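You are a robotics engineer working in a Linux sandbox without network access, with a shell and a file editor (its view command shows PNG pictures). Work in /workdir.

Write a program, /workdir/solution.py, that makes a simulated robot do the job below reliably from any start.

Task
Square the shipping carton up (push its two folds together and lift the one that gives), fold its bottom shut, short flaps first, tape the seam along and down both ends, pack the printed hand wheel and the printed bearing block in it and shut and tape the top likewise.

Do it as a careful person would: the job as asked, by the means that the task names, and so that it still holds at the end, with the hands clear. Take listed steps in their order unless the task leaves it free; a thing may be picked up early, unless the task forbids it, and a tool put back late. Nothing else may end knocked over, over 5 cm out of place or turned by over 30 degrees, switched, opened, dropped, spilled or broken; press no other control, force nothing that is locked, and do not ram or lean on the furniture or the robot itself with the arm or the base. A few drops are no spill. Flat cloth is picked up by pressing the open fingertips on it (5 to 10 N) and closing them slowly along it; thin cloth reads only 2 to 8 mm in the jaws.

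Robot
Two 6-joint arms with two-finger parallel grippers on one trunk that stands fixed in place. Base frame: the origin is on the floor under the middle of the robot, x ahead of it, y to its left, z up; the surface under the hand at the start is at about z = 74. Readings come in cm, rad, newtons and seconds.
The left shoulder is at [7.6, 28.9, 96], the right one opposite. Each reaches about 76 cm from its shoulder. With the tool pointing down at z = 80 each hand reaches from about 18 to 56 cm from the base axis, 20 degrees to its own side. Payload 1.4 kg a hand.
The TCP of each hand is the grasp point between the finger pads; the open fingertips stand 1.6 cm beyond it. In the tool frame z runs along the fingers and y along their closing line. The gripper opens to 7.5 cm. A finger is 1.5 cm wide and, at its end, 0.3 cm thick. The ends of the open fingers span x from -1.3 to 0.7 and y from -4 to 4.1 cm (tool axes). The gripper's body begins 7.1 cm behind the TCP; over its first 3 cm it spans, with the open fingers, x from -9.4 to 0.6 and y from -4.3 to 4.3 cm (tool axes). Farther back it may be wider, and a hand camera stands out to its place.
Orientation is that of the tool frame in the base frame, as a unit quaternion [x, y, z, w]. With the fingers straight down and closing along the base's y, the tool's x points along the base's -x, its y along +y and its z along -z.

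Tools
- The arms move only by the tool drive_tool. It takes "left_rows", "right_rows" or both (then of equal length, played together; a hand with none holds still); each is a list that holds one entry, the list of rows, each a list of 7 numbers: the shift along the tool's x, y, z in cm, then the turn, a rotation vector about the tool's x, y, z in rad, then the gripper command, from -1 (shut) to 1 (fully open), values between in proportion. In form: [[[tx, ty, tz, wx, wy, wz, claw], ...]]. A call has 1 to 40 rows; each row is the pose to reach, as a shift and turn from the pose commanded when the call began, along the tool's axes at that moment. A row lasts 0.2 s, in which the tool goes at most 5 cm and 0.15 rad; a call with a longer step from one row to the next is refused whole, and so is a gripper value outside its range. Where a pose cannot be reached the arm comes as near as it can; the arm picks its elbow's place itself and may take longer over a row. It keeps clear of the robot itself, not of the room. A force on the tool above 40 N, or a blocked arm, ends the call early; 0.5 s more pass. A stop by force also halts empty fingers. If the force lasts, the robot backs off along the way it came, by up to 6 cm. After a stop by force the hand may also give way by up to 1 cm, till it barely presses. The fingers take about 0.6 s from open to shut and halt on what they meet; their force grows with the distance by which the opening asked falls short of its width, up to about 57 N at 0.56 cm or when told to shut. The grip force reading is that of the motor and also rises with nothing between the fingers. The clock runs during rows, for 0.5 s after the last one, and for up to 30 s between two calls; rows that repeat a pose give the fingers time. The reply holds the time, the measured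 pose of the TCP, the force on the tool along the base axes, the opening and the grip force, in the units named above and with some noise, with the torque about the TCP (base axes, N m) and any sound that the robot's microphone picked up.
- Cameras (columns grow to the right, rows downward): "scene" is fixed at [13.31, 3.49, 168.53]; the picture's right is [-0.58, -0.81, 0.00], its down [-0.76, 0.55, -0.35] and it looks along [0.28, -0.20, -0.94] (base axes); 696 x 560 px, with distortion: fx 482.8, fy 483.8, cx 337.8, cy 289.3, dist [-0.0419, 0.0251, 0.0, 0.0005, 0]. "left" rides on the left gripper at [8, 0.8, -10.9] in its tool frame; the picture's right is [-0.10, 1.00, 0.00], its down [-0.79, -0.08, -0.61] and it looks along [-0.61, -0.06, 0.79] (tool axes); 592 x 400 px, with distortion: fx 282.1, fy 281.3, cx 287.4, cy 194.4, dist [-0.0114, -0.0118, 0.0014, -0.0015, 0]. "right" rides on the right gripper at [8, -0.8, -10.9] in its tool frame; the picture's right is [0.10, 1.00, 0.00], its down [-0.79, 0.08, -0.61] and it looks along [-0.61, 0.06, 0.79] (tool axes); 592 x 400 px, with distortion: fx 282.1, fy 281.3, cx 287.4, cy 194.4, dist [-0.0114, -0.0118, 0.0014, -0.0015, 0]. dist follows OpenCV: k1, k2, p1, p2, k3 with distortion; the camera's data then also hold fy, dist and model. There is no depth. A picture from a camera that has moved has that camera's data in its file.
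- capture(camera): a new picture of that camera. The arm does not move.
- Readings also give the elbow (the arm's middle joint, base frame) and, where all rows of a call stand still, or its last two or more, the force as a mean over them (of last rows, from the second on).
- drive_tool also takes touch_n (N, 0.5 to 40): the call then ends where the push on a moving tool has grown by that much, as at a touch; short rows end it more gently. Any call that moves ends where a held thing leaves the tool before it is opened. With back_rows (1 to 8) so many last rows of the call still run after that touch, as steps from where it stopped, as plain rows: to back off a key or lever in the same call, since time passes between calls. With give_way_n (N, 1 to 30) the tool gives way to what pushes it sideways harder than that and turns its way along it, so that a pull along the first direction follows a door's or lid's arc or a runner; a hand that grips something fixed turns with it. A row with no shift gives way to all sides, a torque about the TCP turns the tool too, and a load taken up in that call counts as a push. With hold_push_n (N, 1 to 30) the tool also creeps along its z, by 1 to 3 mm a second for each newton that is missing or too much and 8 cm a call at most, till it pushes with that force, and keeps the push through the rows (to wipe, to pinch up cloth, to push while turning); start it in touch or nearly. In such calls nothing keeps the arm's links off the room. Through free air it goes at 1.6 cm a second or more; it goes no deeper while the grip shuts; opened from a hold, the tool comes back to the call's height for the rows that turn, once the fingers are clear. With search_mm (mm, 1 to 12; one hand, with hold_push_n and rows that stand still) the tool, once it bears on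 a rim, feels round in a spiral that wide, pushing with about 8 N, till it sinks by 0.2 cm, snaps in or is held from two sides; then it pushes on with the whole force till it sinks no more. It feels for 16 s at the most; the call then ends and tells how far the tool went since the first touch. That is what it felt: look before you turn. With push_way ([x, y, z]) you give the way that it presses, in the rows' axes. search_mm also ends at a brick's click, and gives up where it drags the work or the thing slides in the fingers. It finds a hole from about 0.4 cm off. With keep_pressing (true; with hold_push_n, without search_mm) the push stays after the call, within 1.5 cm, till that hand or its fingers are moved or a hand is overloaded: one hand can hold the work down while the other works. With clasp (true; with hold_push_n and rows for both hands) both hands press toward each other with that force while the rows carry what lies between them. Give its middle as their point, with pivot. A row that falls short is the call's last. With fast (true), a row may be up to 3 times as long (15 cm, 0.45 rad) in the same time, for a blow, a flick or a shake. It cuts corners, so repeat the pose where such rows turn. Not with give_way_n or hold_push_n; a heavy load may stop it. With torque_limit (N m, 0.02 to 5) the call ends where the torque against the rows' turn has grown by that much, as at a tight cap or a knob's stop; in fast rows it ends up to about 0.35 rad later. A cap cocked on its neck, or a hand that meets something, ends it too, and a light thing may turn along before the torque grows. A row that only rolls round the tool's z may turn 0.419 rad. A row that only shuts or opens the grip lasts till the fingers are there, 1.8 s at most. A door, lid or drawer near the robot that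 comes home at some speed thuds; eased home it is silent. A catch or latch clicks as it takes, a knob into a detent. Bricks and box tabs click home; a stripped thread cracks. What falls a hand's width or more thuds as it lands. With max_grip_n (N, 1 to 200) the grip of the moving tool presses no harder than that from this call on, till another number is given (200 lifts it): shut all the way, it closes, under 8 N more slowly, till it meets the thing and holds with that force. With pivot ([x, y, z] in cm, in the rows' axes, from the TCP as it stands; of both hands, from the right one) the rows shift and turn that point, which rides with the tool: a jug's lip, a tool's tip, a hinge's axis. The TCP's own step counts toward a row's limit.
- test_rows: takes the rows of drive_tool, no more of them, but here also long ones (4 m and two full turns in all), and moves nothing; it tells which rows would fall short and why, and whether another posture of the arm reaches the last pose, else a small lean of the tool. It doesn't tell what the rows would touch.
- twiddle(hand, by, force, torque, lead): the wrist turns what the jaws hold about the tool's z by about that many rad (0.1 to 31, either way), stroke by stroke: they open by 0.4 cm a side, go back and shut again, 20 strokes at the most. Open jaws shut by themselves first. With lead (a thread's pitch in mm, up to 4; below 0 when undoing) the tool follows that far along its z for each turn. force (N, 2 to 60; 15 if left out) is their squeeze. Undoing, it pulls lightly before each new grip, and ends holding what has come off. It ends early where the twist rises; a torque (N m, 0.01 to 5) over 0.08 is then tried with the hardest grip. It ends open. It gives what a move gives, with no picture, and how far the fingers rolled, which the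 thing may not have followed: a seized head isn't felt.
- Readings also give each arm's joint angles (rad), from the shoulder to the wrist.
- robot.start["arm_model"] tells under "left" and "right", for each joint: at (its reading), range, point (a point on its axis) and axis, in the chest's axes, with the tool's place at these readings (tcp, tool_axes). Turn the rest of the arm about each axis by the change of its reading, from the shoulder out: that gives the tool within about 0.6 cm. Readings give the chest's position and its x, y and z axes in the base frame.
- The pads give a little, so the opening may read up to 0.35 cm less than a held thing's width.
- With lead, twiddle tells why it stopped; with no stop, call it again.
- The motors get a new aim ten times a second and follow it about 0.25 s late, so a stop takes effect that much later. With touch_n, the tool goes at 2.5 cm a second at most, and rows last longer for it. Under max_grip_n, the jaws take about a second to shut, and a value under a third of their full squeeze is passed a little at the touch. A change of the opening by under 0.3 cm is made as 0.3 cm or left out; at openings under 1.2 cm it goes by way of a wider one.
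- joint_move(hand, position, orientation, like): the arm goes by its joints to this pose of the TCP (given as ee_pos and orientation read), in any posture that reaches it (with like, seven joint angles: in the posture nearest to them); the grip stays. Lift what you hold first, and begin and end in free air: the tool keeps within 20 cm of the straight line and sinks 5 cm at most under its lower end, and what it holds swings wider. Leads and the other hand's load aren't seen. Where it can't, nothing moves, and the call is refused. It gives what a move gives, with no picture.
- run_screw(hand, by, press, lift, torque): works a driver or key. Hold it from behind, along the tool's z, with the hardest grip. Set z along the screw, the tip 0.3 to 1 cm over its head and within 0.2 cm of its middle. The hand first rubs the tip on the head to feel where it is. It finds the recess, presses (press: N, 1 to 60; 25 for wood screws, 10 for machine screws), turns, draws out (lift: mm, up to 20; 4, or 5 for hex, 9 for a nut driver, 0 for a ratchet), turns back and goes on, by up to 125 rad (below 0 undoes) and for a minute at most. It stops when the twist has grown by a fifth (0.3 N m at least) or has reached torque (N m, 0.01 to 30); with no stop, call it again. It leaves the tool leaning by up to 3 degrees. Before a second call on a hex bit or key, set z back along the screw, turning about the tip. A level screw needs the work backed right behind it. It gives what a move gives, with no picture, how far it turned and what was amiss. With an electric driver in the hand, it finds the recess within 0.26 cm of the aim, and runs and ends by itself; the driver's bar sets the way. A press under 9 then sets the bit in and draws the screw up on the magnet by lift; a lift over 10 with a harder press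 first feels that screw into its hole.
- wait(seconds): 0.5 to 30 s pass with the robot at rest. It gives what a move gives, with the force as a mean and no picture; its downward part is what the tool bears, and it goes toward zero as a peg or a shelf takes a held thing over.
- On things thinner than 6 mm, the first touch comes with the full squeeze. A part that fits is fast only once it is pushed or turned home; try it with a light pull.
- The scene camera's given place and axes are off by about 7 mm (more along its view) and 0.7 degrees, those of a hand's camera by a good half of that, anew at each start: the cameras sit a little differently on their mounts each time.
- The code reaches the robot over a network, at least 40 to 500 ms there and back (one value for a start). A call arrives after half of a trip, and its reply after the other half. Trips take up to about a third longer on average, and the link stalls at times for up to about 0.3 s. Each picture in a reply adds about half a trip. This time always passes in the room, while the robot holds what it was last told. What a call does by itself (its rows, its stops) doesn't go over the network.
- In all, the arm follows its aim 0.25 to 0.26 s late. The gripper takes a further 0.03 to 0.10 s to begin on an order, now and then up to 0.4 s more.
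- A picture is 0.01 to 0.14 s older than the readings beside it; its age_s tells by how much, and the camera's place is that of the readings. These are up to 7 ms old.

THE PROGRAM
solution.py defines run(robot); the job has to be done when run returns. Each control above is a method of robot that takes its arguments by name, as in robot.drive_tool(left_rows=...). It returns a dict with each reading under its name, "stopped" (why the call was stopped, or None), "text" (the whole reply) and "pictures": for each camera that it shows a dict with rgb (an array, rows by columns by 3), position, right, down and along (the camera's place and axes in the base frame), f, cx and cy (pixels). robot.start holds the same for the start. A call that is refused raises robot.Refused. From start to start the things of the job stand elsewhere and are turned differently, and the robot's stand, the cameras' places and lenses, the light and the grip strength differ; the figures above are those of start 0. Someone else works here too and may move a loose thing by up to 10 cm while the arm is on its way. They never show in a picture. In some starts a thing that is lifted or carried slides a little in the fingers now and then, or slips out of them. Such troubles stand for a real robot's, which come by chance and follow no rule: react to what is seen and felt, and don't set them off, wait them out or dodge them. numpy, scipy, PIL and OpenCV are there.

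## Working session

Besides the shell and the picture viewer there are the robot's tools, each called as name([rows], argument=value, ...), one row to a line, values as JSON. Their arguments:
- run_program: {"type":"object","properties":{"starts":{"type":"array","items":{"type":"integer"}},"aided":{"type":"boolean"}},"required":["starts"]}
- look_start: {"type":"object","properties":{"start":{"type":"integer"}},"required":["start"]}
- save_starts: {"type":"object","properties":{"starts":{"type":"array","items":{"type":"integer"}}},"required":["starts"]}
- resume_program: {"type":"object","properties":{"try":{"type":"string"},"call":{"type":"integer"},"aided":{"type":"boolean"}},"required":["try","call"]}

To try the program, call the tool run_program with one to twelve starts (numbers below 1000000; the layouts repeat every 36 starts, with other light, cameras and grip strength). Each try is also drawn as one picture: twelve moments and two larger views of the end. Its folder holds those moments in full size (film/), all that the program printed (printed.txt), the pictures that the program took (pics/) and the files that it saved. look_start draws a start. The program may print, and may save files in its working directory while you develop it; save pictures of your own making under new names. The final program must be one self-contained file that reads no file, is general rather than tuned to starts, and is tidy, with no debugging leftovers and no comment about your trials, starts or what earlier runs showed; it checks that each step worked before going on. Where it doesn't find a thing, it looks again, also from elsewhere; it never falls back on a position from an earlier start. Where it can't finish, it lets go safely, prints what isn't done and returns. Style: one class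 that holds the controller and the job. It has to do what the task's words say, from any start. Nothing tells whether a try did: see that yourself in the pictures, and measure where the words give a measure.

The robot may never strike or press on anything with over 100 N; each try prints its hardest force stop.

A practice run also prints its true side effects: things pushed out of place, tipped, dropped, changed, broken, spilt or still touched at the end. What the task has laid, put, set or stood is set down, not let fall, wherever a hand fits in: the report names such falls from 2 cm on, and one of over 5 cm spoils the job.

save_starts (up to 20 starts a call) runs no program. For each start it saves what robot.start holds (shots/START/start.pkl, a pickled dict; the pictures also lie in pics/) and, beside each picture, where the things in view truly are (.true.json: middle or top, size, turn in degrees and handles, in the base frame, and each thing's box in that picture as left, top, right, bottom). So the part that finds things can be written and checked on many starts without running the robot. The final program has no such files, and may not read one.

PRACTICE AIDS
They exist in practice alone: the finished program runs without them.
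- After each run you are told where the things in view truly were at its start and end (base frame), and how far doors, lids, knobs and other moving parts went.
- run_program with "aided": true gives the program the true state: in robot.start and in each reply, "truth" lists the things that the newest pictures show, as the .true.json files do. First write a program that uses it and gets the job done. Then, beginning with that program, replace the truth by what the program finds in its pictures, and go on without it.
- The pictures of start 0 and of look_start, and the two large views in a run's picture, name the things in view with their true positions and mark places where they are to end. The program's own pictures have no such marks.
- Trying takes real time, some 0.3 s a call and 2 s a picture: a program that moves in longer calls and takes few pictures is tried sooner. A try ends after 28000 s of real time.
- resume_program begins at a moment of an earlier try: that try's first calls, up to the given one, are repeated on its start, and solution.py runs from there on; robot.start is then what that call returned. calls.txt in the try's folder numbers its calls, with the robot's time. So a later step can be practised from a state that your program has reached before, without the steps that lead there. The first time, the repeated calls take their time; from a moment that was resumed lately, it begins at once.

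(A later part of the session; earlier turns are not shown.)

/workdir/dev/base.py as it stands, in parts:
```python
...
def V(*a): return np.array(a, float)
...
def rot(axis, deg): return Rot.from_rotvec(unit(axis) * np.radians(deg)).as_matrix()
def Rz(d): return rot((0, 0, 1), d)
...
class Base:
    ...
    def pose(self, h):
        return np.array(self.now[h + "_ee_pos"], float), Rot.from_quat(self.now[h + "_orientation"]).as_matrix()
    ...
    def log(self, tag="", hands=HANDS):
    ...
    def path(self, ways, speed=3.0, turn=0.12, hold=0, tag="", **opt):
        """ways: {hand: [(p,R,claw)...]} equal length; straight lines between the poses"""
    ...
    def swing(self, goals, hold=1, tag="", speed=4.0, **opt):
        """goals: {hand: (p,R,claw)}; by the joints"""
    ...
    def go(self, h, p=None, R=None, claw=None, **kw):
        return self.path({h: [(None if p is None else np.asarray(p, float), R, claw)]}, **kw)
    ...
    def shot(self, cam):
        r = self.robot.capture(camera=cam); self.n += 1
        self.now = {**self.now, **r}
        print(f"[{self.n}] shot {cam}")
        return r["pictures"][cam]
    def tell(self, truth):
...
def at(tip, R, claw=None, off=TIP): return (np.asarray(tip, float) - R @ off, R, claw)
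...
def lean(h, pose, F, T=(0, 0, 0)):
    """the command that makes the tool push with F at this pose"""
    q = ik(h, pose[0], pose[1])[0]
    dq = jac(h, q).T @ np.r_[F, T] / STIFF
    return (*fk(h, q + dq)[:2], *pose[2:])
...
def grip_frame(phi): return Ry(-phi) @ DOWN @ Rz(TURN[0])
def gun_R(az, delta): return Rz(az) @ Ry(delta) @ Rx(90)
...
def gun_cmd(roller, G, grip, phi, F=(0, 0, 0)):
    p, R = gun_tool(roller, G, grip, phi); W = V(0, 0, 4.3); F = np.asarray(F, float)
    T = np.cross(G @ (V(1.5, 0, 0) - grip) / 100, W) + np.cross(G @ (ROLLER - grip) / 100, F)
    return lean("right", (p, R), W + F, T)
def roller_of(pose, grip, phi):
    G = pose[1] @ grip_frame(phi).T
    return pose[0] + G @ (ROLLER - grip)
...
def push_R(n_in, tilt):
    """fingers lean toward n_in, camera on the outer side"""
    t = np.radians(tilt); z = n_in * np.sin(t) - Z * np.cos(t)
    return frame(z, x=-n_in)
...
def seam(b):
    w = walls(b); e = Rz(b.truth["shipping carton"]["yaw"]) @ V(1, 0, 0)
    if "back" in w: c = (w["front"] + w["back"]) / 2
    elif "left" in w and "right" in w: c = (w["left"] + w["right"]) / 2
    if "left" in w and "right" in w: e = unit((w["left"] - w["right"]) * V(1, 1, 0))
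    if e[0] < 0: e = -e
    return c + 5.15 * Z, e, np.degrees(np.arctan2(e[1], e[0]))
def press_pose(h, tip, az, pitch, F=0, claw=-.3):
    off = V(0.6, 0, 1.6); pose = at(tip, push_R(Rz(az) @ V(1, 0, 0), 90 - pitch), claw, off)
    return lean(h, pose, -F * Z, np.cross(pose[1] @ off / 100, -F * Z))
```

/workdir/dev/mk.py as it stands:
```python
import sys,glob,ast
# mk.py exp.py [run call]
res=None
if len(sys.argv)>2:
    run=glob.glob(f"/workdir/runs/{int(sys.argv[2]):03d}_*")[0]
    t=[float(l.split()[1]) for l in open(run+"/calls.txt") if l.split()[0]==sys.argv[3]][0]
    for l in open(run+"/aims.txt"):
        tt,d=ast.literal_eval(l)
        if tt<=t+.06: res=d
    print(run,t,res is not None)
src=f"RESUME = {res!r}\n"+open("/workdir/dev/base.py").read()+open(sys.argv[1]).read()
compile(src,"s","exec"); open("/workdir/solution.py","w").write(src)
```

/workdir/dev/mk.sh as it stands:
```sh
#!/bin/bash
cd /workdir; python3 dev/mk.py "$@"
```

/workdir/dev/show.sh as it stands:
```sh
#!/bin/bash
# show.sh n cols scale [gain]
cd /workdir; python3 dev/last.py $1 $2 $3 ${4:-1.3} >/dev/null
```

View /tmp/a.png

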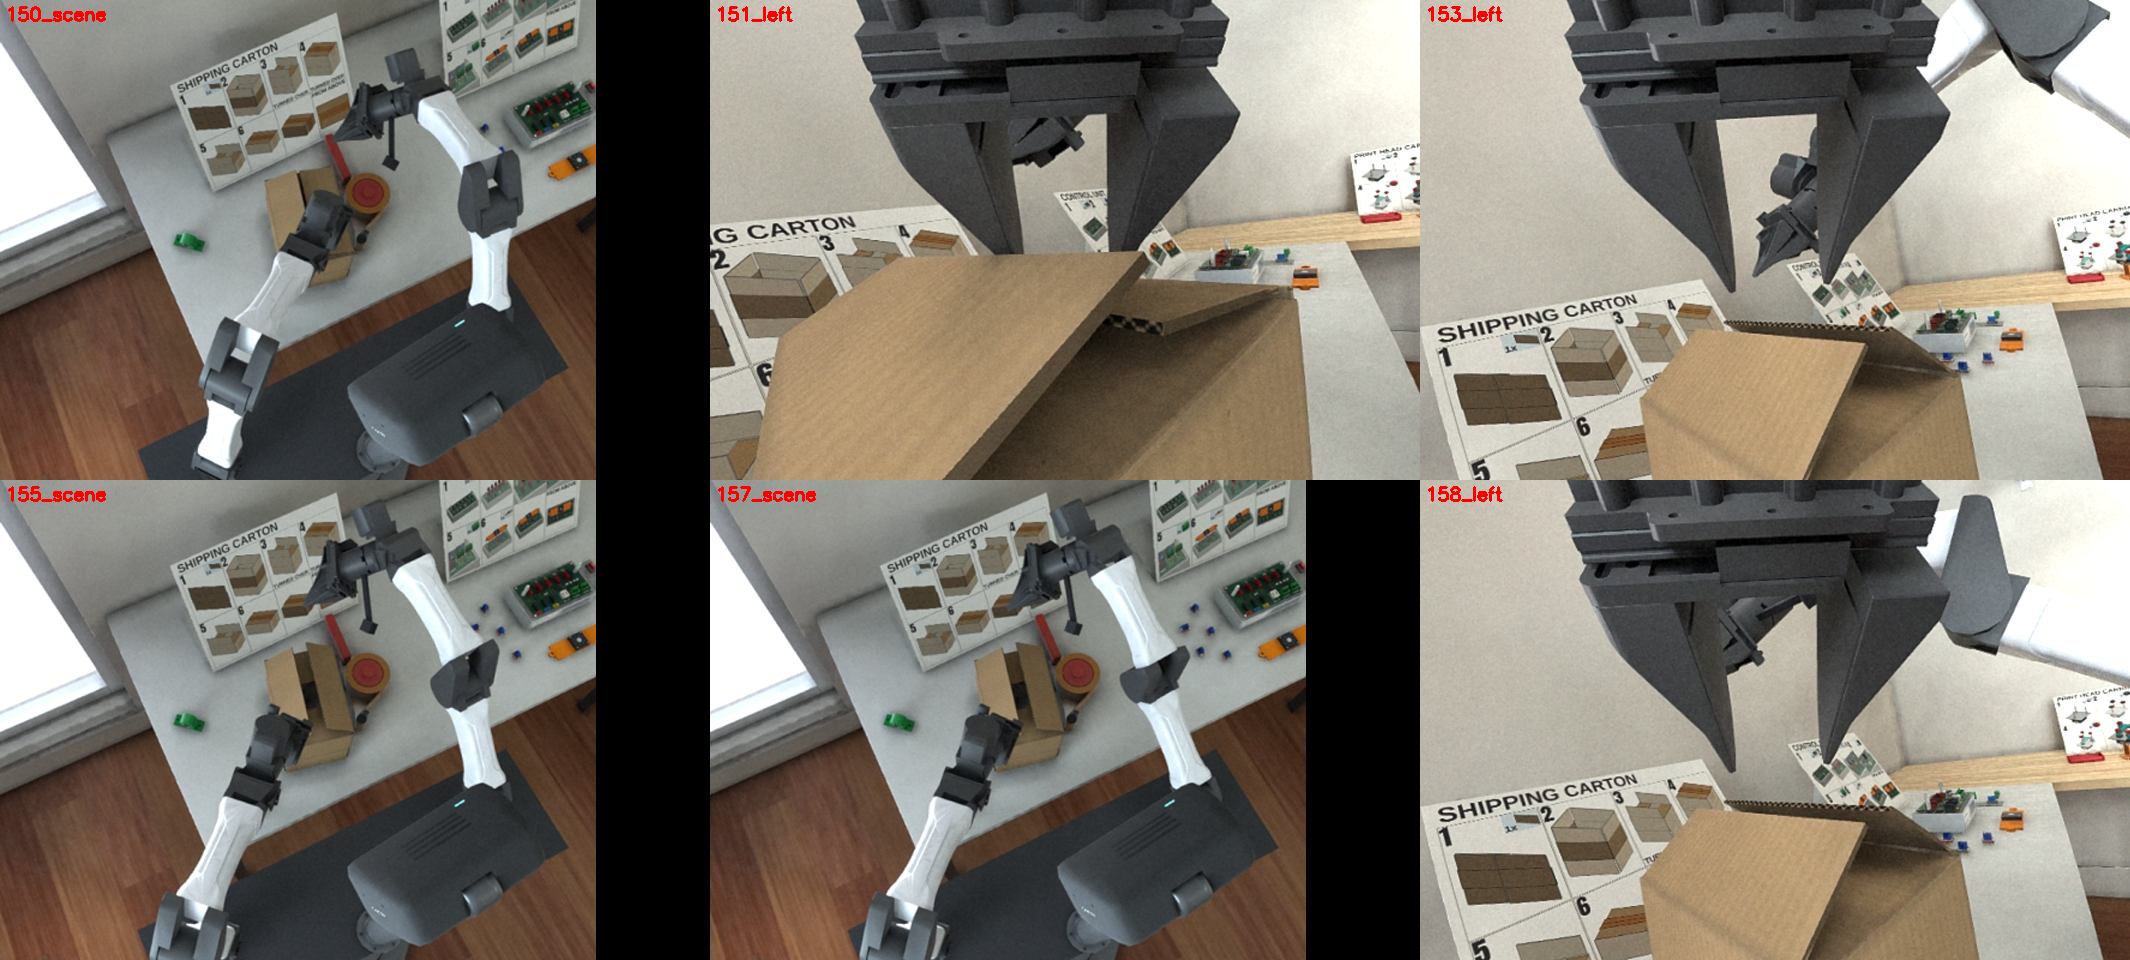

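```bash
cd /workdir; cat > dev/e15.py <<'EOF'
def run(robot):
    b = Base(robot); b.shot("scene"); b.tell(b.now["truth"])
    c,e,az=seam(b); n=np.cross(e,Z); print(c,az); c=c-.15*Z
    phi=10; grip=V(-6.5,-1.85,-0.5)
    s=c-3*e-.8*n; a=az-30
    def pp(z,F):
        off=V(0.6,0,1.6); R=push_R(Rz(a)@V(1,0,0),42); R=rot(Rz(a)@V(1,0,0),-4)@R; pose=at(s+z*Z,R,1,off)
        return lean("left",pose,-F*Z,np.cross(R@off/100,-F*Z))
    b.swing({"left":pp(7,0)})
    b.path({"left":[pp(4,0),pp(2,8),pp(0,15)]},speed=1,hold=2)
    for k in range(3):
        b.shot("scene"); b.tell(b.now["truth"])
        t=b.truth["red tape gun"]; G1=Rz(t["yaw"]); R1=G1@grip_frame(phi); p=t["centre"]+G1@grip
        b.swing({"right":(p-9*R1[:,2],R1,.4)})
        b.go("right",p,R1,speed=1.5,hold=2); b.go("right", claw=-1, hold=4)
        if b.go("right",p+V(0,0,12),speed=1.5,hold=2) and b.swing({"right":gun_cmd(c+16*e+5*Z+12*n,gun_R(az,60),grip,phi)},speed=2.5): break
    b.path({"right":[gun_cmd(c+15*e+4*Z,gun_R(az,85),grip,phi),gun_cmd(c+15*e-5*Z,gun_R(az,90),grip,phi)]},speed=2,hold=2)
    def g(u,z,d,F=(0,0),**kw):
        if not b.path({"right":[gun_cmd(c+u*e+z*Z,gun_R(az,d),grip,phi,F[0]*e+F[1]*Z)]},**{"hold":1,"speed":.7,**kw}): raise SystemError
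        r=roller_of(b.pose("right"),grip,phi)-c; print("   roller",V(r@e,r@n,r[2]))
    g(12.1,-5,90,(-4,0))
    g(12.1,0.5,90,(-4,2))
    g(11.8,3.0,88,(-2,2))
    g(10.3,3.0,86,(-2,0))
    g(9,1.8,82,(-2,-8)); b.shot("left")
    g(3,1.8,78,(-2,-10)); b.shot("scene"); b.shot("left")
    b.path({"left":[pp(3,0),(pp(3,0)[0]+V(-6,14,5),None,None)]},speed=1.5)
    b.shot("left")
    g(-2,1.8,65,(-2,-10)); b.shot("scene")
    g(-7,1.8,50,(-2,-10)); b.shot("scene"); b.shot("left")
EOF
dev/mk.sh dev/e15.py
```

```text
(no output)
```

resume_program(try="runs/029_start27", call=90, aided=true)

```text
start 27: the program ran to its end; ended at 326 s after 26 calls; force stops 0; side effects: tape gun is still touched; picture: runs/033_start27/film.png
truly, at the start (base frame, cm): shipping carton middle [43.2, -5.5, 74.2], turned -90.0 degrees; printed hand wheel middle [33.0, 9.2, 75.5], turned 38.0 degrees; shipping carton inside top [39.0, -5.5, 81.8], turned -90.0 degrees; printed bearing block middle [57.3, 16.7, 75.7], turned 49.0 degrees; shipping carton back bottom flap middle [34.6, -20.5, 75.1], turned to 0.0 degrees (shut 90.0, open 0.0); shipping carton front bottom flap middle [34.6, -5.5, 74.2], turned to 0.0 degrees (shut 90.0, open 0.0); shipping carton left bottom flap middle [35.0, -2.5, 74.8], turned to 0.0 degrees (shut 90.0, open 0.0); shipping carton back wall middle [43.2, -20.5, 75.1], turned to 178.0 degrees (shut 90.0, open 0.0); shipping carton left wall middle [43.2, -2.5, 74.8], turned to 2.0 degrees (shut 90.0, open 0.0); shipping carton back top flap middle [51.8, -20.5, 75.1], turned to 0.0 degrees (shut 90.0, open 0.0); shipping carton front top flap middle [51.8, -5.5, 74.2], turned to 0.0 degrees (shut 90.0, open 0.0); shipping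 carton left top flap middle [51.4, -2.5, 74.8], turned to 0.0 degrees (shut 90.0, open 0.0); red tape gun middle [46.6, -44.1, 76.9], turned 10.0 degrees
truly, at the end (base frame, cm): shipping carton middle [46.0, -1.7, 86.4], turned 168.0 degrees; printed hand wheel middle [33.0, 9.2, 75.5], turned 38.0 degrees; shipping carton inside top [44.4, -9.2, 90.6], turned 168.0 degrees; printed bearing block middle [57.3, 16.7, 75.7], turned 49.0 degrees; red tape gun middle [31.8, -6.8, 106.9], turned -10.0 degrees; shipping carton right bottom flap middle [37.3, -7.9, 90.8], turned to 90.0 degrees (shut 90.0, open 0.0); shipping carton front bottom flap middle [45.2, -5.5, 91.4], turned to 87.5 degrees (shut 90.0, open 0.0); shipping carton right wall middle [33.6, -6.9, 86.4], turned to 87.5 degrees (shut 90.0, open 0.0); shipping carton back bottom flap middle [42.9, -12.9, 91.2], turned to 90.3 degrees (shut 90.0, open 0.0); shipping carton left bottom flap middle [50.8, -10.5, 90.8], turned to 90.0 degrees (shut 90.0, open 0.0); shipping carton right top flap middle [33.6, -6.9, 78.2], turned to 0.0 degrees (shut 90.0, open 0.0); shipping carton front top flap middle [46.0, -1.8, 77.8], turned to 1.8 degrees (shut 90.0, open 0.0); shipping carton back wall middle [42.1, -16.6, 86.4], turned to 92.5 degrees (shut 90.0, open 0.0); shipping carton left wall middle [54.5, -11.4, 86.4], turned to 87.5 degrees (shut 90.0, open 0.0)
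truly, parts that move: shipping carton back bottom flap turns from 90 (shut) to 0 (open) degrees: 0 at the start, 0 to 90.3 on the way, 90.3 at the end; shipping carton front bottom flap turns from 90 (shut) to 0 (open) degrees: 0 at the start, 0 to 87.5 on the way, 87.5 at the end; shipping carton left bottom flap turns from 90 (shut) to 0 (open) degrees: 0 at the start, 0 to 90 on the way, 90 at the end; shipping carton back wall turns from 90 (shut) to 0 (open) degrees: 178 at the start, 92.5 to 178 on the way, 92.5 at the end; shipping carton left wall turns from 90 (shut) to 0 (open) degrees: 2 at the start, 2 to 87.5 on the way, 87.5 at the end; shipping carton back top flap turns from 90 (shut) to 0 (open) degrees: 0 at the start, 0 to 0 on the way, 0 at the end; shipping carton front top flap turns from 90 (shut) to 0 (open) degrees: 0 at the start, -0.3 to 2.5 on the way, 1.8 at the end; shipping carton left top flap turns from 90 (shut) to 0 (open) degrees: 0 at the start, 0 to 0 on the way, 0 at the end
2]  t=304.5 
    r p=[ 57.07 -11.56 112.95] e=[ 0.5  -0.22 -0.6 ] er=[-1.6 -0.2 -1.9] F=[-5.9  1.4 -6.1] w=2.18 g=58.1 heard: rip, rip
      truth: C@[46.0, -1.9, 86.4] y168.0 t90 rW=88 bW=92 lW=88 r_b=90 f_b=87 b_b=90 l_b=90 r_t=0 f_t=1 red tape gun@[58.2, -12.2, 106.3] y156.0 t93
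   roller [ 7.22 -0.37  1.52]
[13]  t=306.3 
    r p=[ 56.89 -11.57 115.58] e=[ 0.05 -0.21 -0.81] er=[-1.2  2.3 -1.2] F=[-3.7  0.  -6.1] w=2.18 g=57.9
      truth: C@[46.0, -1.9, 86.4] y168.0 t90 rW=88 bW=92 lW=88 r_b=90 f_b=87 b_b=90 l_b=90 r_t=0 f_t=1 red tape gun@[58.5, -12.3, 108.9] y141.0 t92
   roller [ 9.16 -0.29  3.64]
[14]  t=307.7 
    r p=[ 54.79 -11.12 114.98] e=[-0.05 -0.12 -1.02] er=[-0.9  3.2 -1.1] F=[ 6.2 -0.8 -1.1] w=2.18 g=58.1
      truth: C@[46.0, -1.9, 86.4] y168.0 t90 rW=88 bW=92 lW=88 r_b=90 f_b=87 b_b=90 l_b=90 r_t=0 f_t=1 red tape gun@[56.5, -12.0, 108.3] y145.0 t92
   roller [ 7.24 -0.13  3.  ]
[15]  t=309.6 
    r p=[ 51.88 -10.75 113.37] e=[-0.23  0.08  0.53] er=[ 0.8 -0.4  0.6] F=[2.8 0.3 5.5] w=2.18 g=57.8 heard: snap, rip
      truth: C@[46.0, -1.9, 86.4] y168.0 t90 rW=88 bW=92 lW=88 r_b=90 f_b=87 b_b=90 l_b=90 r_t=0 f_t=1 red tape gun@[53.8, -11.8, 107.0] y123.0 t91
   roller [5.2  0.35 1.26]
[16] shot left
[17]  t=312.9 
    r p=[ 45.69  -9.47 113.68] e=[ 1.29 -0.05  1.67] er=[ 0.6 -7.6 -0.3] F=[ 5.2 -1.6  7.2] w=2.18 g=57.6 heard: rip
      truth: C@[46.0, -1.9, 86.4] y168.0 t90 rW=88 bW=92 lW=88 r_b=90 f_b=87 b_b=90 l_b=90 r_t=0 f_t=1 red tape gun@[48.6, -10.7, 107.6] y-8.0 t90
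   roller [1.85 0.34 1.39]
[18] shot scene
[19] shot left
[20]  t=317.1 
    l p=[ 34.84   6.36 100.88] e=[-0.05 -0.1  -0.11] er=[ 0.1 -0.1 -0. ] F=[ 2.9 -2.6  2.1] w=7.5 g=0.1
      truth: C@[46.0, -1.8, 86.4] y168.0 t90 rW=88 bW=92 r_b=90 f_b=88 b_b=90 l_b=90 r_t=0 f_t=1 red tape gun@[47.9, -10.4, 107.5] y-4.0 t91
[21] shot left
[22]  t=321.2 
    r p=[ 36.1   -7.29 113.13] e=[1.85 0.28 3.11] er=[  2.  -13.2   0.7] F=[ 2.1 -0.7  9.3] w=2.18 g=58.1 heard: rip, rip
      truth: C@[46.0, -1.6, 86.4] y168.0 t90 rW=88 bW=92 r_b=90 f_b=88 b_b=90 l_b=90 r_t=0 f_t=2 red tape gun@[40.4, -8.6, 107.8] y-8.0 t91
   roller [-2.85 -0.09  1.53]
[23] shot scene
[24]  t=325.3 
    r p=[ 26.28  -5.17 110.92] e=[1.9  0.75 4.63] er=[  4.9 -15.    0.3] F=[2.3 0.2 7.2] w=2.18 g=58.4 heard: rip, rip
      truth: C@[46.0, -1.7, 86.4] y168.0 t90 rW=88 bW=92 r_b=90 f_b=88 b_b=90 r_t=0 f_t=2 red tape gun@[31.8, -6.8, 106.9] y-10.0 t90
   roller [-7.75 -0.08  1.46]
[25] shot scene
[26] shot left
```

```bash
cd /workdir; dev/show.sh 6 3 1.2; cut -c1-200 runs/033_start27/printed.txt | head -42 | grep -v "^\[.*shot"
```

```text
      truth: C@[46.0, -2.0, 86.4] y168.0 t90 rW=87 bW=93 f_b=53 r_b=89 b_b=53 l_b=89 f_t=-0 r_t=0 red tape gun@[42.8, -42.4, 76.9] y60.0 t0
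[44.05 -9.45 91.55] -11.999999999999998
[2]  t=277.9 
    l p=[ 40.92  -7.49 100.01] e=[0.03 0.05 0.02] er=[-0.1 -0.1 -0. ] F=[-4.2  3.7 -2.6] w=7.5 g=0.1
      truth: C@[46.0, -2.0, 86.4] y168.0 t90 rW=87 bW=93 b_b=53 f_b=53 r_b=89 l_b=89 r_t=0 f_t=-0 red tape gun@[42.8, -42.4, 76.9] y60.0 t0
[3]  t=281.5 
    l p=[39.96 -6.59 92.27] e=[ 2.11 -2.42  2.61] er=[-6.8 -5.9 -0.3] F=[-2.2 -0.2 14.7] w=7.48 g=0.1
      truth: C@[46.0, -1.8, 86.4] y168.0 t90 rW=87 bW=93 r_b=90 f_b=86 b_b=90 l_b=90 r_t=0 f_t=1 red tape gun@[42.8, -42.4, 76.9] y60.0 t0
      truth: C@[46.0, -1.8, 86.4] y168.0 t90 rW=87 bW=93 lW=87 r_b=90 f_b=86 b_b=90 l_b=90 r_t=0 f_t=1 red tape gun@[42.8, -42.4, 76.9] y60.0 t0
[5]  t=282.6 
    r p=[ 40.36 -50.33  85.32] e=[-0.01 -0.02  0.06] er=[-0.2 -0.  -0.1] F=[-2.9  2.6 -0.7] w=5.26 g=0.1
      truth: C@[46.0, -1.8, 86.4] y168.0 t90 rW=87 bW=93 lW=87 r_b=90 f_b=86 b_b=90 l_b=90 r_t=0 f_t=1 red tape gun@[42.8, -42.4, 76.9] y60.0 t0
[6]  t=285.0 
    r p=[ 41.12 -48.82  76.43] e=[-0.03  0.13  0.03] er=[-0.2  0.1  0.2] F=[-0.9 -0.3 -0.3] w=5.26 g=0.0
      truth: C@[46.0, -1.8, 86.4] y168.0 t90 rW=87 bW=93 lW=87 r_b=90 f_b=86 b_b=90 l_b=90 r_t=0 f_t=1 red tape gun@[42.8, -42.4, 76.9] y60.0 t0
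[7]  t=286.9 
    r p=[ 41.15 -48.87  76.41] e=[-0.    0.08  0.01] er=[-0.3  0.   0.2] F=[-0.1 -0.9  0.3] w=2.18 g=57.7
      truth: C@[46.0, -1.8, 86.4] y168.0 t90 rW=87 bW=93 lW=87 r_b=90 f_b=86 b_b=90 l_b=90 r_t=0 f_t=1 red tape gun@[42.8, -42.5, 76.9] y60.0 t0
[8]  t=289.5 
    r p=[ 40.96 -49.62  87.79] e=[-0.19 -0.67 -0.61] er=[-2.2  1.1  0.3] F=[-0.7 -0.3 -5.6] w=2.18 g=58.1
      truth: C@[46.0, -1.8, 86.4] y168.0 t90 rW=87 bW=93 lW=87 r_b=90 f_b=86 b_b=90 l_b=90 r_t=0 f_t=1 red tape gun@[42.6, -43.2, 87.8] y60.0 t3
[9]  t=296.1 
    r p=[ 49.83 -22.54 116.13] e=[-0.36 -0.37 -1.2 ] er=[-1.   4.9 -1.8] F=[-3.3  4.2 -7.4] w=2.18 g=58.3
      truth: C@[46.0, -1.8, 86.4] y168.0 t90 rW=87 bW=93 lW=87 r_b=90 f_b=87 b_b=90 l_b=90 r_t=0 f_t=1 red tape gun@[54.3, -23.9, 111.4] y-8.0 t91
[10]  t=299.5 
    r p=[ 61.94 -12.64 107.19] e=[-0.08 -0.12 -1.05] er=[-1.1  2.9 -1.4] F=[ 4.1 -0.5 -2.8] w=2.18 g=58.2
      truth: C@[46.0, -1.9, 86.4] y168.0 t90 rW=87 bW=93 lW=87 r_b=90 f_b=87 b_b=90 l_b=90 r_t=0 f_t=1 red tape gun@[63.7, -13.4, 100.5] y133.0 t91
[11]  t=301.9 
    r p=[ 59.   -12.02 107.14] e=[ 2.26 -0.59 -0.45] er=[-3.5 -8.8 -3. ] F=[-2.2 -0.3 -7.6] w=2.18 g=57.9 heard: rip
      truth: C@[46.0, -1.9, 86.4] y168.0 t90 rW=87 bW=93 lW=87 r_b=90 f_b=87 b_b=90 l_b=90 r_t=0 f_t=1 red tape gun@[61.1, -13.2, 100.6] y119.0 t91
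   roller [12.13 -0.13 -4.94]
[12]  t=304.5 
    r p=[ 57.07 -11.56 112.95] e=[ 0.5  -0.22 -0.6 ] er=[-1.6 -0.2 -1.9] F=[-5.9  1.4 -6.1] w=2.18 g=58.1 heard: rip, rip
      truth: C@[46.0, -1.9, 86.4] y168.0 t90 rW=88 bW=92 lW=88 r_b=90 f_b=87 b_b=90 l_b=90 r_t=0 f_t=1 red tape gun@[58.2, -12.2, 106.3] y156.0 t93
   roller [ 7.22 -0.37  1.52]
[13]  t=306.3 
    r p=[ 56.89 -11.57 115.58] e=[ 0.05 -0.21 -0.81] er=[-1.2  2.3 -1.2] F=[-3.7  0.  -6.1] w=2.18 g=57.9
      truth: C@[46.0, -1.9, 86.4] y168.0 t90 rW=88 bW=92 lW=88 r_b=90 f_b=87 b_b=90 l_b=90 r_t=0 f_t=1 red tape gun@[58.5, -12.3, 108.9] y141.0 t92
   roller [ 9.16 -0.29  3.64]
[14]  t=307.7 
```

View /tmp/a.png

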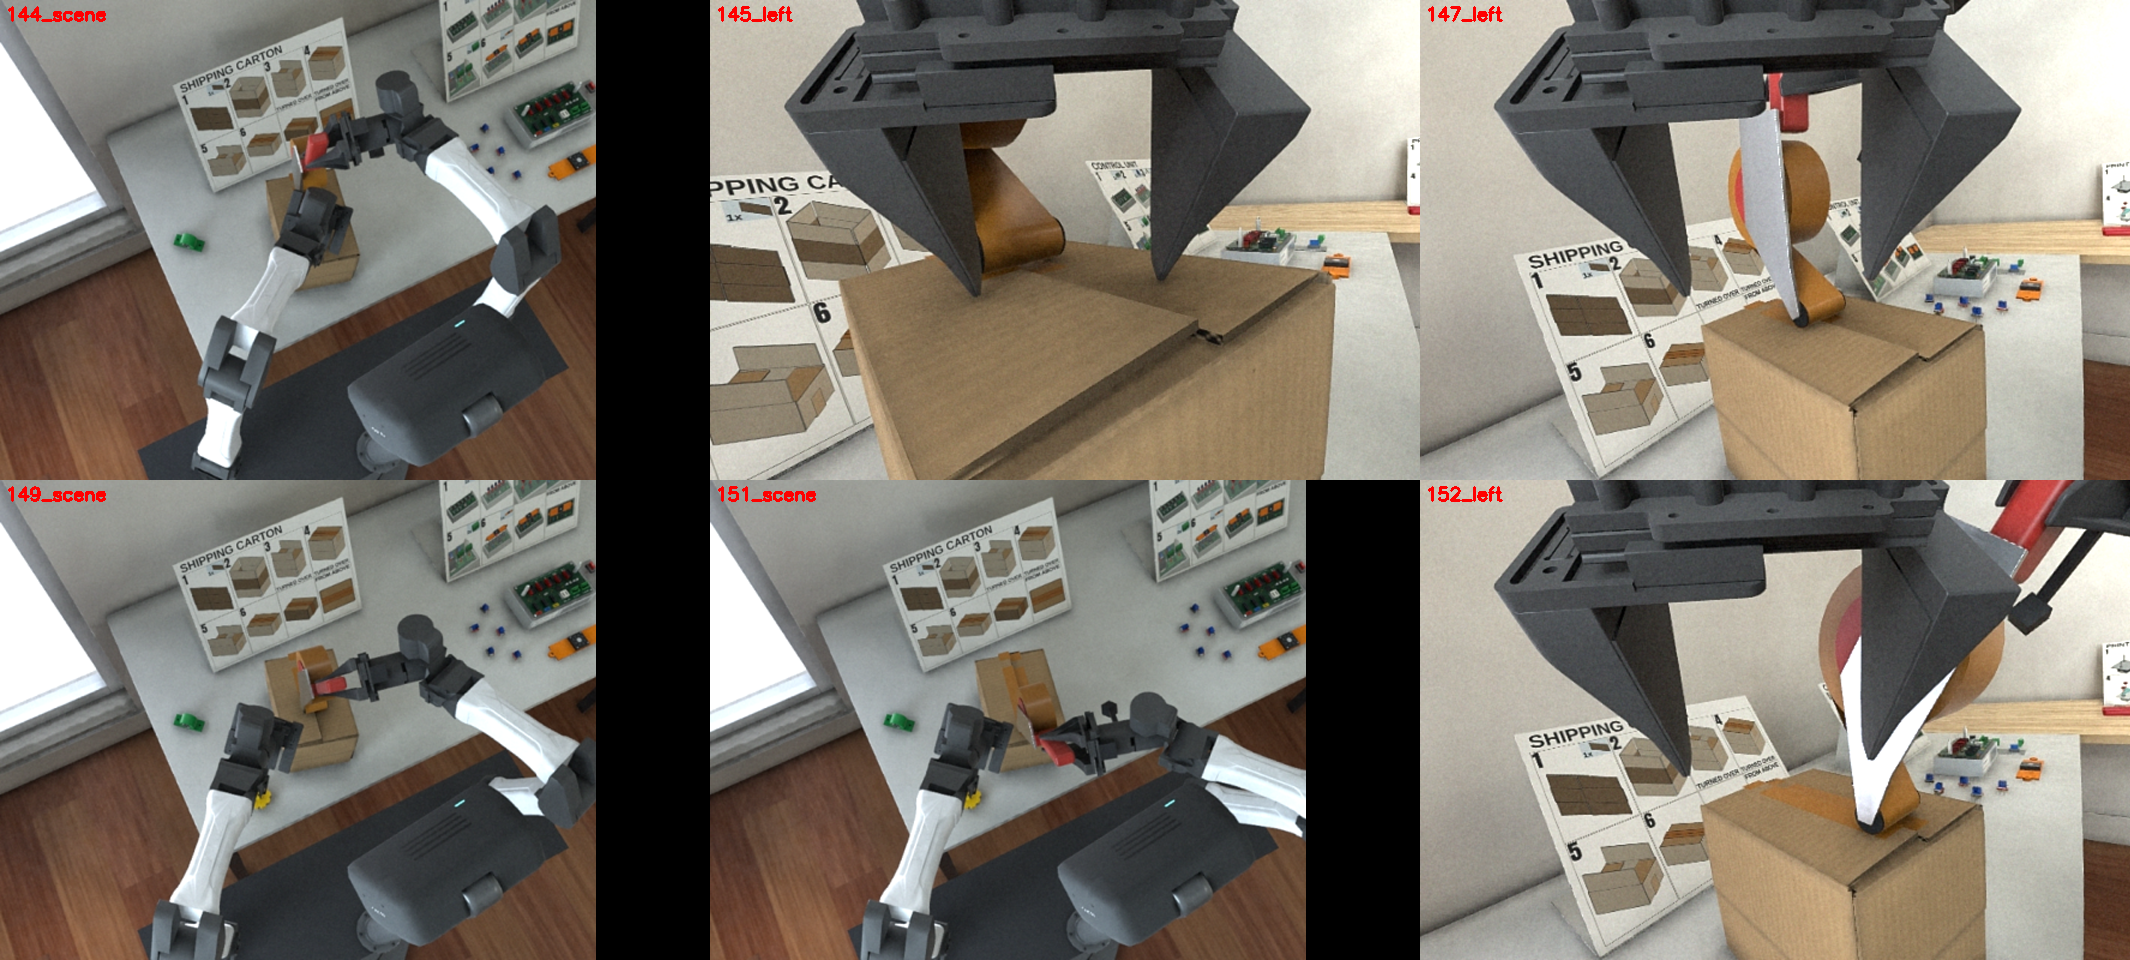

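```bash
cd /workdir; python3 - <<'EOF'
import cv2, numpy as np
def crop(f,x0,y0,x1,y1,s,flip):
    im=cv2.imread("runs/033_start27/pics/"+f)
    if flip: im=im[::-1,::-1]
    return cv2.resize(np.clip(im[y0:y1,x0:x1]*1.4,0,255).astype(np.uint8),None,fx=s,fy=s,interpolation=cv2.INTER_CUBIC)
a=crop("151_scene.png",290,180,450,340,4,0); b=crop("152_left.png",230,200,490,360,4,1)
cv2.imwrite("/tmp/a.png",np.hstack([a,b]))
EOF
tail -3 runs/033_start27/calls.txt; python3 -c "
import json;d=json.load(open('/workdir/runs/033_start27/pics/151_scene.json'));print(d)"
```

```text
114 325.3 s drive_tool
115 325.4 s capture
116 325.5 s capture
{'position': [-2.89, 18.55, 216.5], 'right': [-0.4377, -0.8991, 0.0], 'down': [-0.8401, 0.409, -0.3563], 'along': [0.3204, -0.156, -0.9344], 'f': 732.0, 'cx': 337.8, 'cy': 289.3, 'fy': 733.6, 'dist': [-0.0419, 0.0251, 0.0, 0.0005, 0], 'model': 'radial', 'age_s': 0.109}
```

View /tmp/a.png

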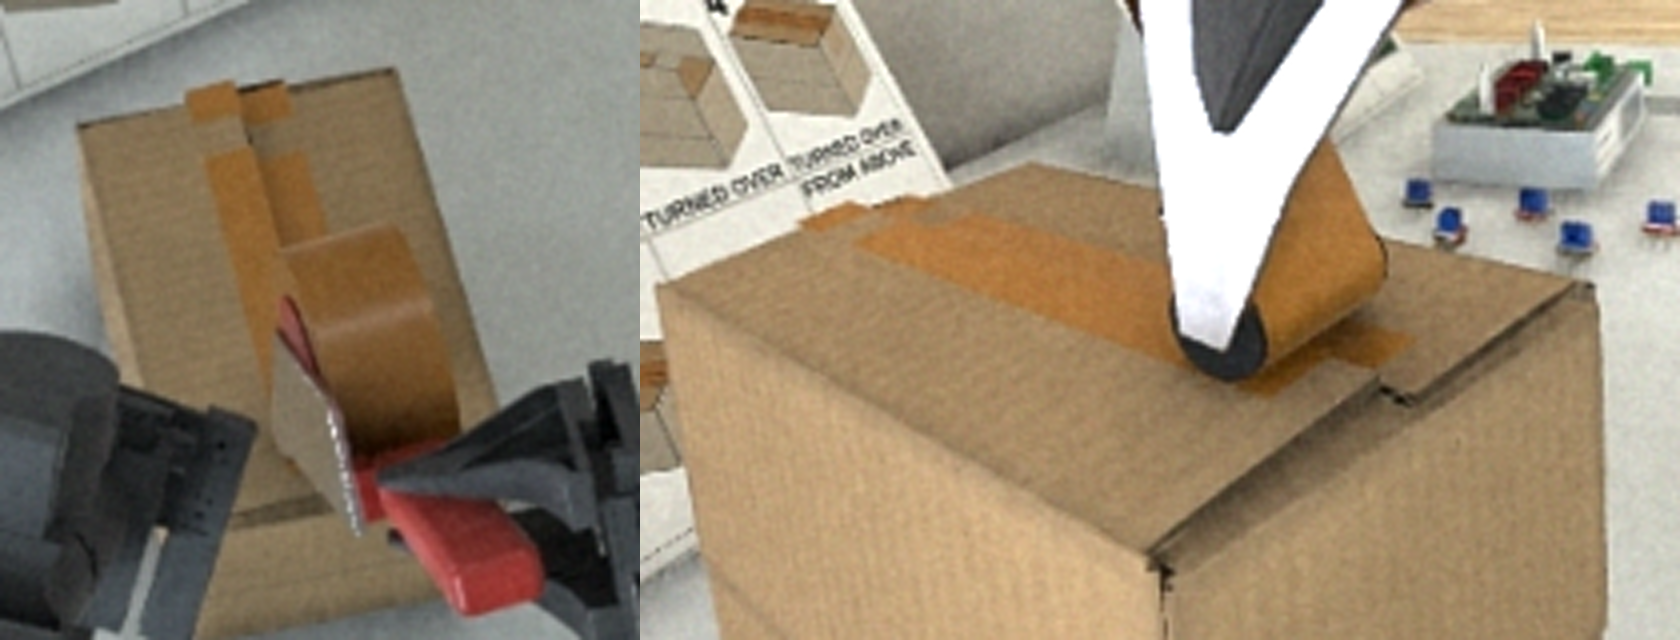

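```bash
cd /workdir; cat > dev/e16.py <<'EOF'
def run(robot):
    b = Base(robot); b.log("start")
    if b.now["right_width"]<1: return
    c=V(44.05,-9.15,91.4); az=-12; e=Rz(az)@V(1,0,0); n=np.cross(e,Z)
    phi=10; grip=V(-6.5,-1.85,-0.5)
    def g(u,z,d,F=(0,0),**kw):
        if not b.path({"right":[gun_cmd(c+u*e+z*Z,gun_R(az,d),grip,phi,F[0]*e+F[1]*Z)]},**{"hold":1,"speed":.7,**kw}): raise SystemError
        r=roller_of(b.pose("right"),grip,phi)-c; G=b.pose("right")[1]@grip_frame(phi).T; print("   roller",V(r@e,r@n,r[2]),"delta",np.degrees(np.arctan2(-G[2,0],G[:,0]@e)).round())
    s=c+5*e-5*n; a=az-60
    b.swing({"left":press_pose("left",s+5*Z,a,45,0,-.6)})
    b.path({"left":[press_pose("left",s+.3*Z,a,45,0,-.6),press_pose("left",s,a,45,12,-.6)]},speed=1,hold=1)
    g(-9.5,1.4,45,(-1,-7))
    g(-10.9,1.4,42,(-1,-5))
    g(-11.7,0.9,40,(2,-4))
    g(-12.0,-.5,38,(3,-2)); b.shot("scene")
    g(-12.0,-3,38,(4,-2))
    g(-12.0,-6,38,(4,-2)); b.shot("scene")
    g(-12.0,-6,48,(4,-2))
    g(-12.0,-6,58,(3,-2))
    g(-16.0,-5,58,(0,0)); b.shot("scene")
    g(-16.0,6,60,(0,0),speed=2)
    b.path({"left":[press_pose("left",s+3*Z,a,45,0,-.6),press_pose("left",s+8*Z-16*n-10*e,a,45,0,1)]},speed=1.5); b.shot("scene"); b.shot("left")
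EOF
dev/mk.sh dev/e16.py 33 116
```

```text
/workdir/runs/033_start27 325.5 True
```

resume_program(try="runs/033_start27", call=116, aided=true)

```text
start 27: the program ran to its end; ended at 353 s after 18 calls; force stops 0; side effects: tape gun is still touched; picture: runs/034_start27/film.png
truly, at the start (base frame, cm): shipping carton middle [43.2, -5.5, 74.2], turned -90.0 degrees; printed hand wheel middle [33.0, 9.2, 75.5], turned 38.0 degrees; shipping carton inside top [39.0, -5.5, 81.8], turned -90.0 degrees; printed bearing block middle [57.3, 16.7, 75.7], turned 49.0 degrees; shipping carton back bottom flap middle [34.6, -20.5, 75.1], turned to 0.0 degrees (shut 90.0, open 0.0); shipping carton front bottom flap middle [34.6, -5.5, 74.2], turned to 0.0 degrees (shut 90.0, open 0.0); shipping carton left bottom flap middle [35.0, -2.5, 74.8], turned to 0.0 degrees (shut 90.0, open 0.0); shipping carton back wall middle [43.2, -20.5, 75.1], turned to 178.0 degrees (shut 90.0, open 0.0); shipping carton left wall middle [43.2, -2.5, 74.8], turned to 2.0 degrees (shut 90.0, open 0.0); shipping carton back top flap middle [51.8, -20.5, 75.1], turned to 0.0 degrees (shut 90.0, open 0.0); shipping carton front top flap middle [51.8, -5.5, 74.2], turned to 0.0 degrees (shut 90.0, open 0.0); shipping carton left top flap middle [51.4, -2.5, 74.8], turned to 0.0 degrees (shut 90.0, open 0.0); red tape gun middle [46.6, -44.1, 76.9], turned 10.0 degrees
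truly, at the end (base frame, cm): shipping carton middle [45.8, -1.4, 86.4], turned 168.0 degrees; printed hand wheel middle [33.0, 9.2, 75.5], turned 38.0 degrees; shipping carton inside top [44.2, -8.9, 90.6], turned 168.0 degrees; red tape gun middle [26.1, -5.3, 111.1], turned -15.0 degrees; shipping carton front bottom flap middle [45.0, -5.2, 91.3], turned to 88.1 degrees (shut 90.0, open 0.0); shipping carton right bottom flap middle [37.1, -7.6, 90.8], turned to 90.0 degrees (shut 90.0, open 0.0); shipping carton left bottom flap middle [50.7, -10.1, 90.8], turned to 90.0 degrees (shut 90.0, open 0.0); shipping carton right wall middle [33.4, -6.7, 86.4], turned to 87.4 degrees (shut 90.0, open 0.0); shipping carton back bottom flap middle [42.8, -12.6, 91.2], turned to 90.3 degrees (shut 90.0, open 0.0); shipping carton front top flap middle [45.7, -1.5, 77.8], turned to 1.8 degrees (shut 90.0, open 0.0); shipping carton left wall middle [54.4, -11.0, 86.4], turned to 87.4 degrees (shut 90.0, open 0.0); shipping carton right top flap middle [33.4, -6.7, 78.2], turned to 0.0 degrees (shut 90.0, open 0.0); shipping carton back wall middle [42.1, -16.3, 86.4], turned to 92.6 degrees (shut 90.0, open 0.0); shipping carton left top flap middle [54.4, -11.0, 78.2], turned to -0.0 degrees (shut 90.0, open 0.0)
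truly, parts that move: shipping carton back bottom flap turns from 90 (shut) to 0 (open) degrees: 0 at the start, 0 to 90.3 on the way, 90.3 at the end; shipping carton front bottom flap turns from 90 (shut) to 0 (open) degrees: 0 at the start, 0 to 88.1 on the way, 88.1 at the end; shipping carton left bottom flap turns from 90 (shut) to 0 (open) degrees: 0 at the start, 0 to 90 on the way, 90 at the end; shipping carton back wall turns from 90 (shut) to 0 (open) degrees: 178 at the start, 92.6 to 178 on the way, 92.6 at the end; shipping carton left wall turns from 90 (shut) to 0 (open) degrees: 2 at the start, 2 to 87.4 on the way, 87.4 at the end; shipping carton back top flap turns from 90 (shut) to 0 (open) degrees: 0 at the start, 0 to 0 on the way, 0 at the end; shipping carton front top flap turns from 90 (shut) to 0 (open) degrees: 0 at the start, -0.3 to 3.4 on the way, 1.8 at the end; shipping carton left top flap turns from 90 (shut) to 0 (open) degrees: 0 at the start, 0 to 0 on the way, -0 at the end
[-0.1   0.01  0.3 ] er=[-0.1 -1.2  0.9] F=[0.4 1.1 1.3] w=2.18 g=58.2
      truth: C@[46.0, -1.9, 86.4] y168.0 t90 bW=93 rW=87 f_b=88 l_b=90 b_b=90 r_b=90 f_t=1 r_t=0 red tape gun@[26.2, -5.2, 104.6] y-10.0 t92
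   roller [-9.85 -0.17  2.7 ] delta 33.0
[7] shot scene
[8]  t=337.6 
    r p=[ 19.63  -3.61 106.65] e=[-0.03  0.04  1.3 ] er=[ 1.2 -4.   0.6] F=[-0.5  1.   3.1] w=2.18 g=58.0 heard: rip
      truth: C@[46.0, -1.9, 86.4] y168.0 t90 lW=87 bW=93 rW=87 f_b=88 l_b=90 b_b=90 r_b=90 f_t=1 r_t=0 red tape gun@[26.6, -5.4, 103.9] y-9.0 t94
   roller [-8.7  -0.23  2.21] delta 30.0
[9]  t=339.4 
    r p=[ 20.24  -3.73 105.26] e=[ 0.58 -0.09  2.92] er=[ 2.5 -7.9 -0.9] F=[-2.7 -1.5  6.5] w=2.18 g=58.2 heard: rip
      truth: C@[46.0, -1.8, 86.4] y168.0 t90 lW=87 bW=93 rW=87 f_b=88 l_b=90 b_b=90 r_b=90 f_t=1 r_t=0 red tape gun@[27.4, -5.7, 103.1] y-10.0 t96
   roller [-7.3  -0.28  1.86] delta 26.0
[10] shot scene
[11]  t=341.7 
    r p=[ 23.55  -4.44 107.67] e=[ 0.82 -0.31  2.38] er=[ 1.7 -8.2 -1.9] F=[ 0.7 -0.7  2.6] w=2.18 g=58.3 heard: rip
      truth: C@[46.0, -1.8, 86.4] y168.0 t90 lW=87 bW=93 rW=87 f_b=88 l_b=90 b_b=90 r_b=90 f_t=2 r_t=0 red tape gun@[30.5, -6.5, 104.5] y-9.0 t97
   roller [-5.6  -0.57  2.17] delta 34.0
[12]  t=343.7 
    r p=[ 26.83  -4.89 109.68] e=[ 1.   -0.32  2.58] er=[ 1.6 -9.5 -2.2] F=[-1.2 -2.9  2.2] w=2.18 g=57.8
      truth: C@[46.1, -1.5, 86.4] y168.0 t90 lW=87 bW=93 rW=87 f_b=88 l_b=90 b_b=90 r_b=90 f_t=3 r_t=0 red tape gun@[33.4, -6.9, 105.8] y-9.0 t96
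   roller [-4.36 -1.52  2.24] delta 41.0
[13]  t=346.1 
    r p=[ 22.32  -3.73 110.51] e=[ 1.41 -0.55  2.18] er=[ 1.1 -9.1 -3.8] F=[-0.2 -5.1  4.7] w=2.18 g=58.1 heard: rip, rip
      truth: C@[46.1, -1.5, 86.4] y168.0 t90 lW=87 bW=93 rW=87 f_b=88 l_b=90 b_b=90 r_b=90 f_t=3 r_t=0 red tape gun@[28.8, -5.7, 106.2] y-9.0 t96
   roller [-10.09  -2.3    2.28] delta 45.0
[14] shot scene
[15]  t=348.2 
    r p=[ 21.26  -3.59 117.34] e=[-0.28 -0.2  -2.22] er=[-3.4  4.3 -0.1] F=[-0.8 -0.4 -5.2] w=2.18 g=57.8
      truth: C@[46.0, -1.6, 86.4] y168.0 t90 lW=87 bW=93 rW=87 f_b=88 l_b=90 b_b=90 r_b=90 f_t=3 r_t=0 red tape gun@[26.1, -5.3, 111.0] y-15.0 t88
   roller [-15.68  -0.59   6.53] delta 59.0
[16]  t=352.6 
    l p=[ 43.41  13.09 100.94] e=[ 0.1  -0.01 -0.02] er=[ 0.  -0.1  0. ] F=[ 3.  -1.   1.1] w=7.48 g=0.0
      truth: C@[45.8, -1.4, 86.4] y168.0 t90 rW=87 lW=87 bW=93 f_b=88 r_b=90 l_b=90 b_b=90 f_t=2 r_t=0 red tape gun@[26.1, -5.3, 111.1] y-15.0 t88
[17] shot scene
[18] shot left
```

```bash
cd /workdir; dev/show.sh 5 3 1.2; cut -c1-200 runs/034_start27/printed.txt | head -24 | grep -v "^\[.*shot"
```

```text
[0] start t=325.5 
    l p=[ 34.86   6.32 100.93] e=[-0.03 -0.14 -0.06] er=[ 0.1 -0.1  0.3] F=[ 1.5 -0.9  1. ] w=7.5 g=0.0
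    r p=[ 26.24  -5.06 111.24] e=[1.86 0.86 4.95] er=[  5.1 -16.    1.1] F=[2.  0.8 6.4] w=2.18 g=57.5 taken
      truth: C@[46.0, -1.9, 86.4] y168.0 t90 rW=87 bW=93 r_b=90 f_b=88 b_b=90 l_b=90 r_t=0 f_t=1 red tape gun@[32.3, -6.6, 106.8] y-7.0 t91
[1]  t=327.6 
    l p=[49.62 -4.64 97.86] e=[-0.14 -0.01 -0.1 ] er=[ 0.1 -0.1  0.2] F=[-4.1  1.4 -1.4] w=1.54 g=0.1
      truth: C@[46.0, -1.9, 86.4] y168.0 t90 bW=93 rW=87 f_b=88 l_b=90 b_b=90 r_b=90 f_t=1 r_t=0 red tape gun@[32.3, -6.6, 106.8] y-7.0 t91
[2]  t=330.4 
    l p=[49.42 -4.08 92.6 ] e=[ 1.72 -1.75  2.33] er=[-5.6 -5.2 -1.2] F=[-2.1 -0.7 11.1] w=1.51 g=0.0
      truth: C@[46.0, -1.9, 86.4] y168.0 t90 bW=93 rW=87 f_b=88 l_b=90 b_b=90 r_b=90 f_t=1 r_t=0 red tape gun@[32.3, -6.6, 106.8] y-7.0 t91
[3]  t=332.2 
    r p=[ 22.78  -4.03 110.29] e=[0.94 0.35 3.12] er=[ 3.7 -8.8 -0.2] F=[2.4 0.9 4.4] w=2.18 g=57.8 heard: rip
      truth: C@[46.0, -1.9, 86.4] y168.0 t90 bW=93 rW=87 f_b=88 l_b=90 b_b=90 r_b=90 f_t=1 r_t=0 red tape gun@[29.2, -5.8, 106.1] y-8.0 t91
   roller [-9.17 -0.49  2.29] delta 44.0
[4]  t=333.8 
    r p=[ 20.5   -3.51 110.01] e=[0.46 0.08 1.92] er=[ 1.9 -5.2 -0.1] F=[2.8 0.6 2.7] w=2.18 g=58.0 heard: rip
      truth: C@[46.0, -1.9, 86.4] y168.0 t90 bW=93 rW=87 f_b=88 l_b=90 b_b=90 r_b=90 f_t=1 r_t=0 red tape gun@[27.2, -5.1, 105.7] y-8.0 t91
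   roller [-10.65  -0.73   2.7 ] delta 41.0
[5]  t=334.9 
    r p=[ 19.64  -3.47 109.16] e=[-0.12  0.15  0.85] er=[ 1.  -2.1  0.6] F=[0.9 0.8 2.1] w=2.18 g=57.9
      truth: C@[46.0, -1.9, 86.4] y168.0 t90 bW=93 rW=87 f_b=88 l_b=90 b_b=90 r_b=90 f_t=1 r_t=0 red tape gun@[26.3, -5.1, 105.2] y-9.0 t91
   roller [-10.54  -0.21   2.73] delta 37.0
[6]  t=335.9 
    r p=[ 19.28  -3.48 108.05] e=[-0.1   0.01  0.3 ] er=[-0.1 -1.2  0.9] F=[0.4 1.1 1.3] w=2.18 g=58.2
```

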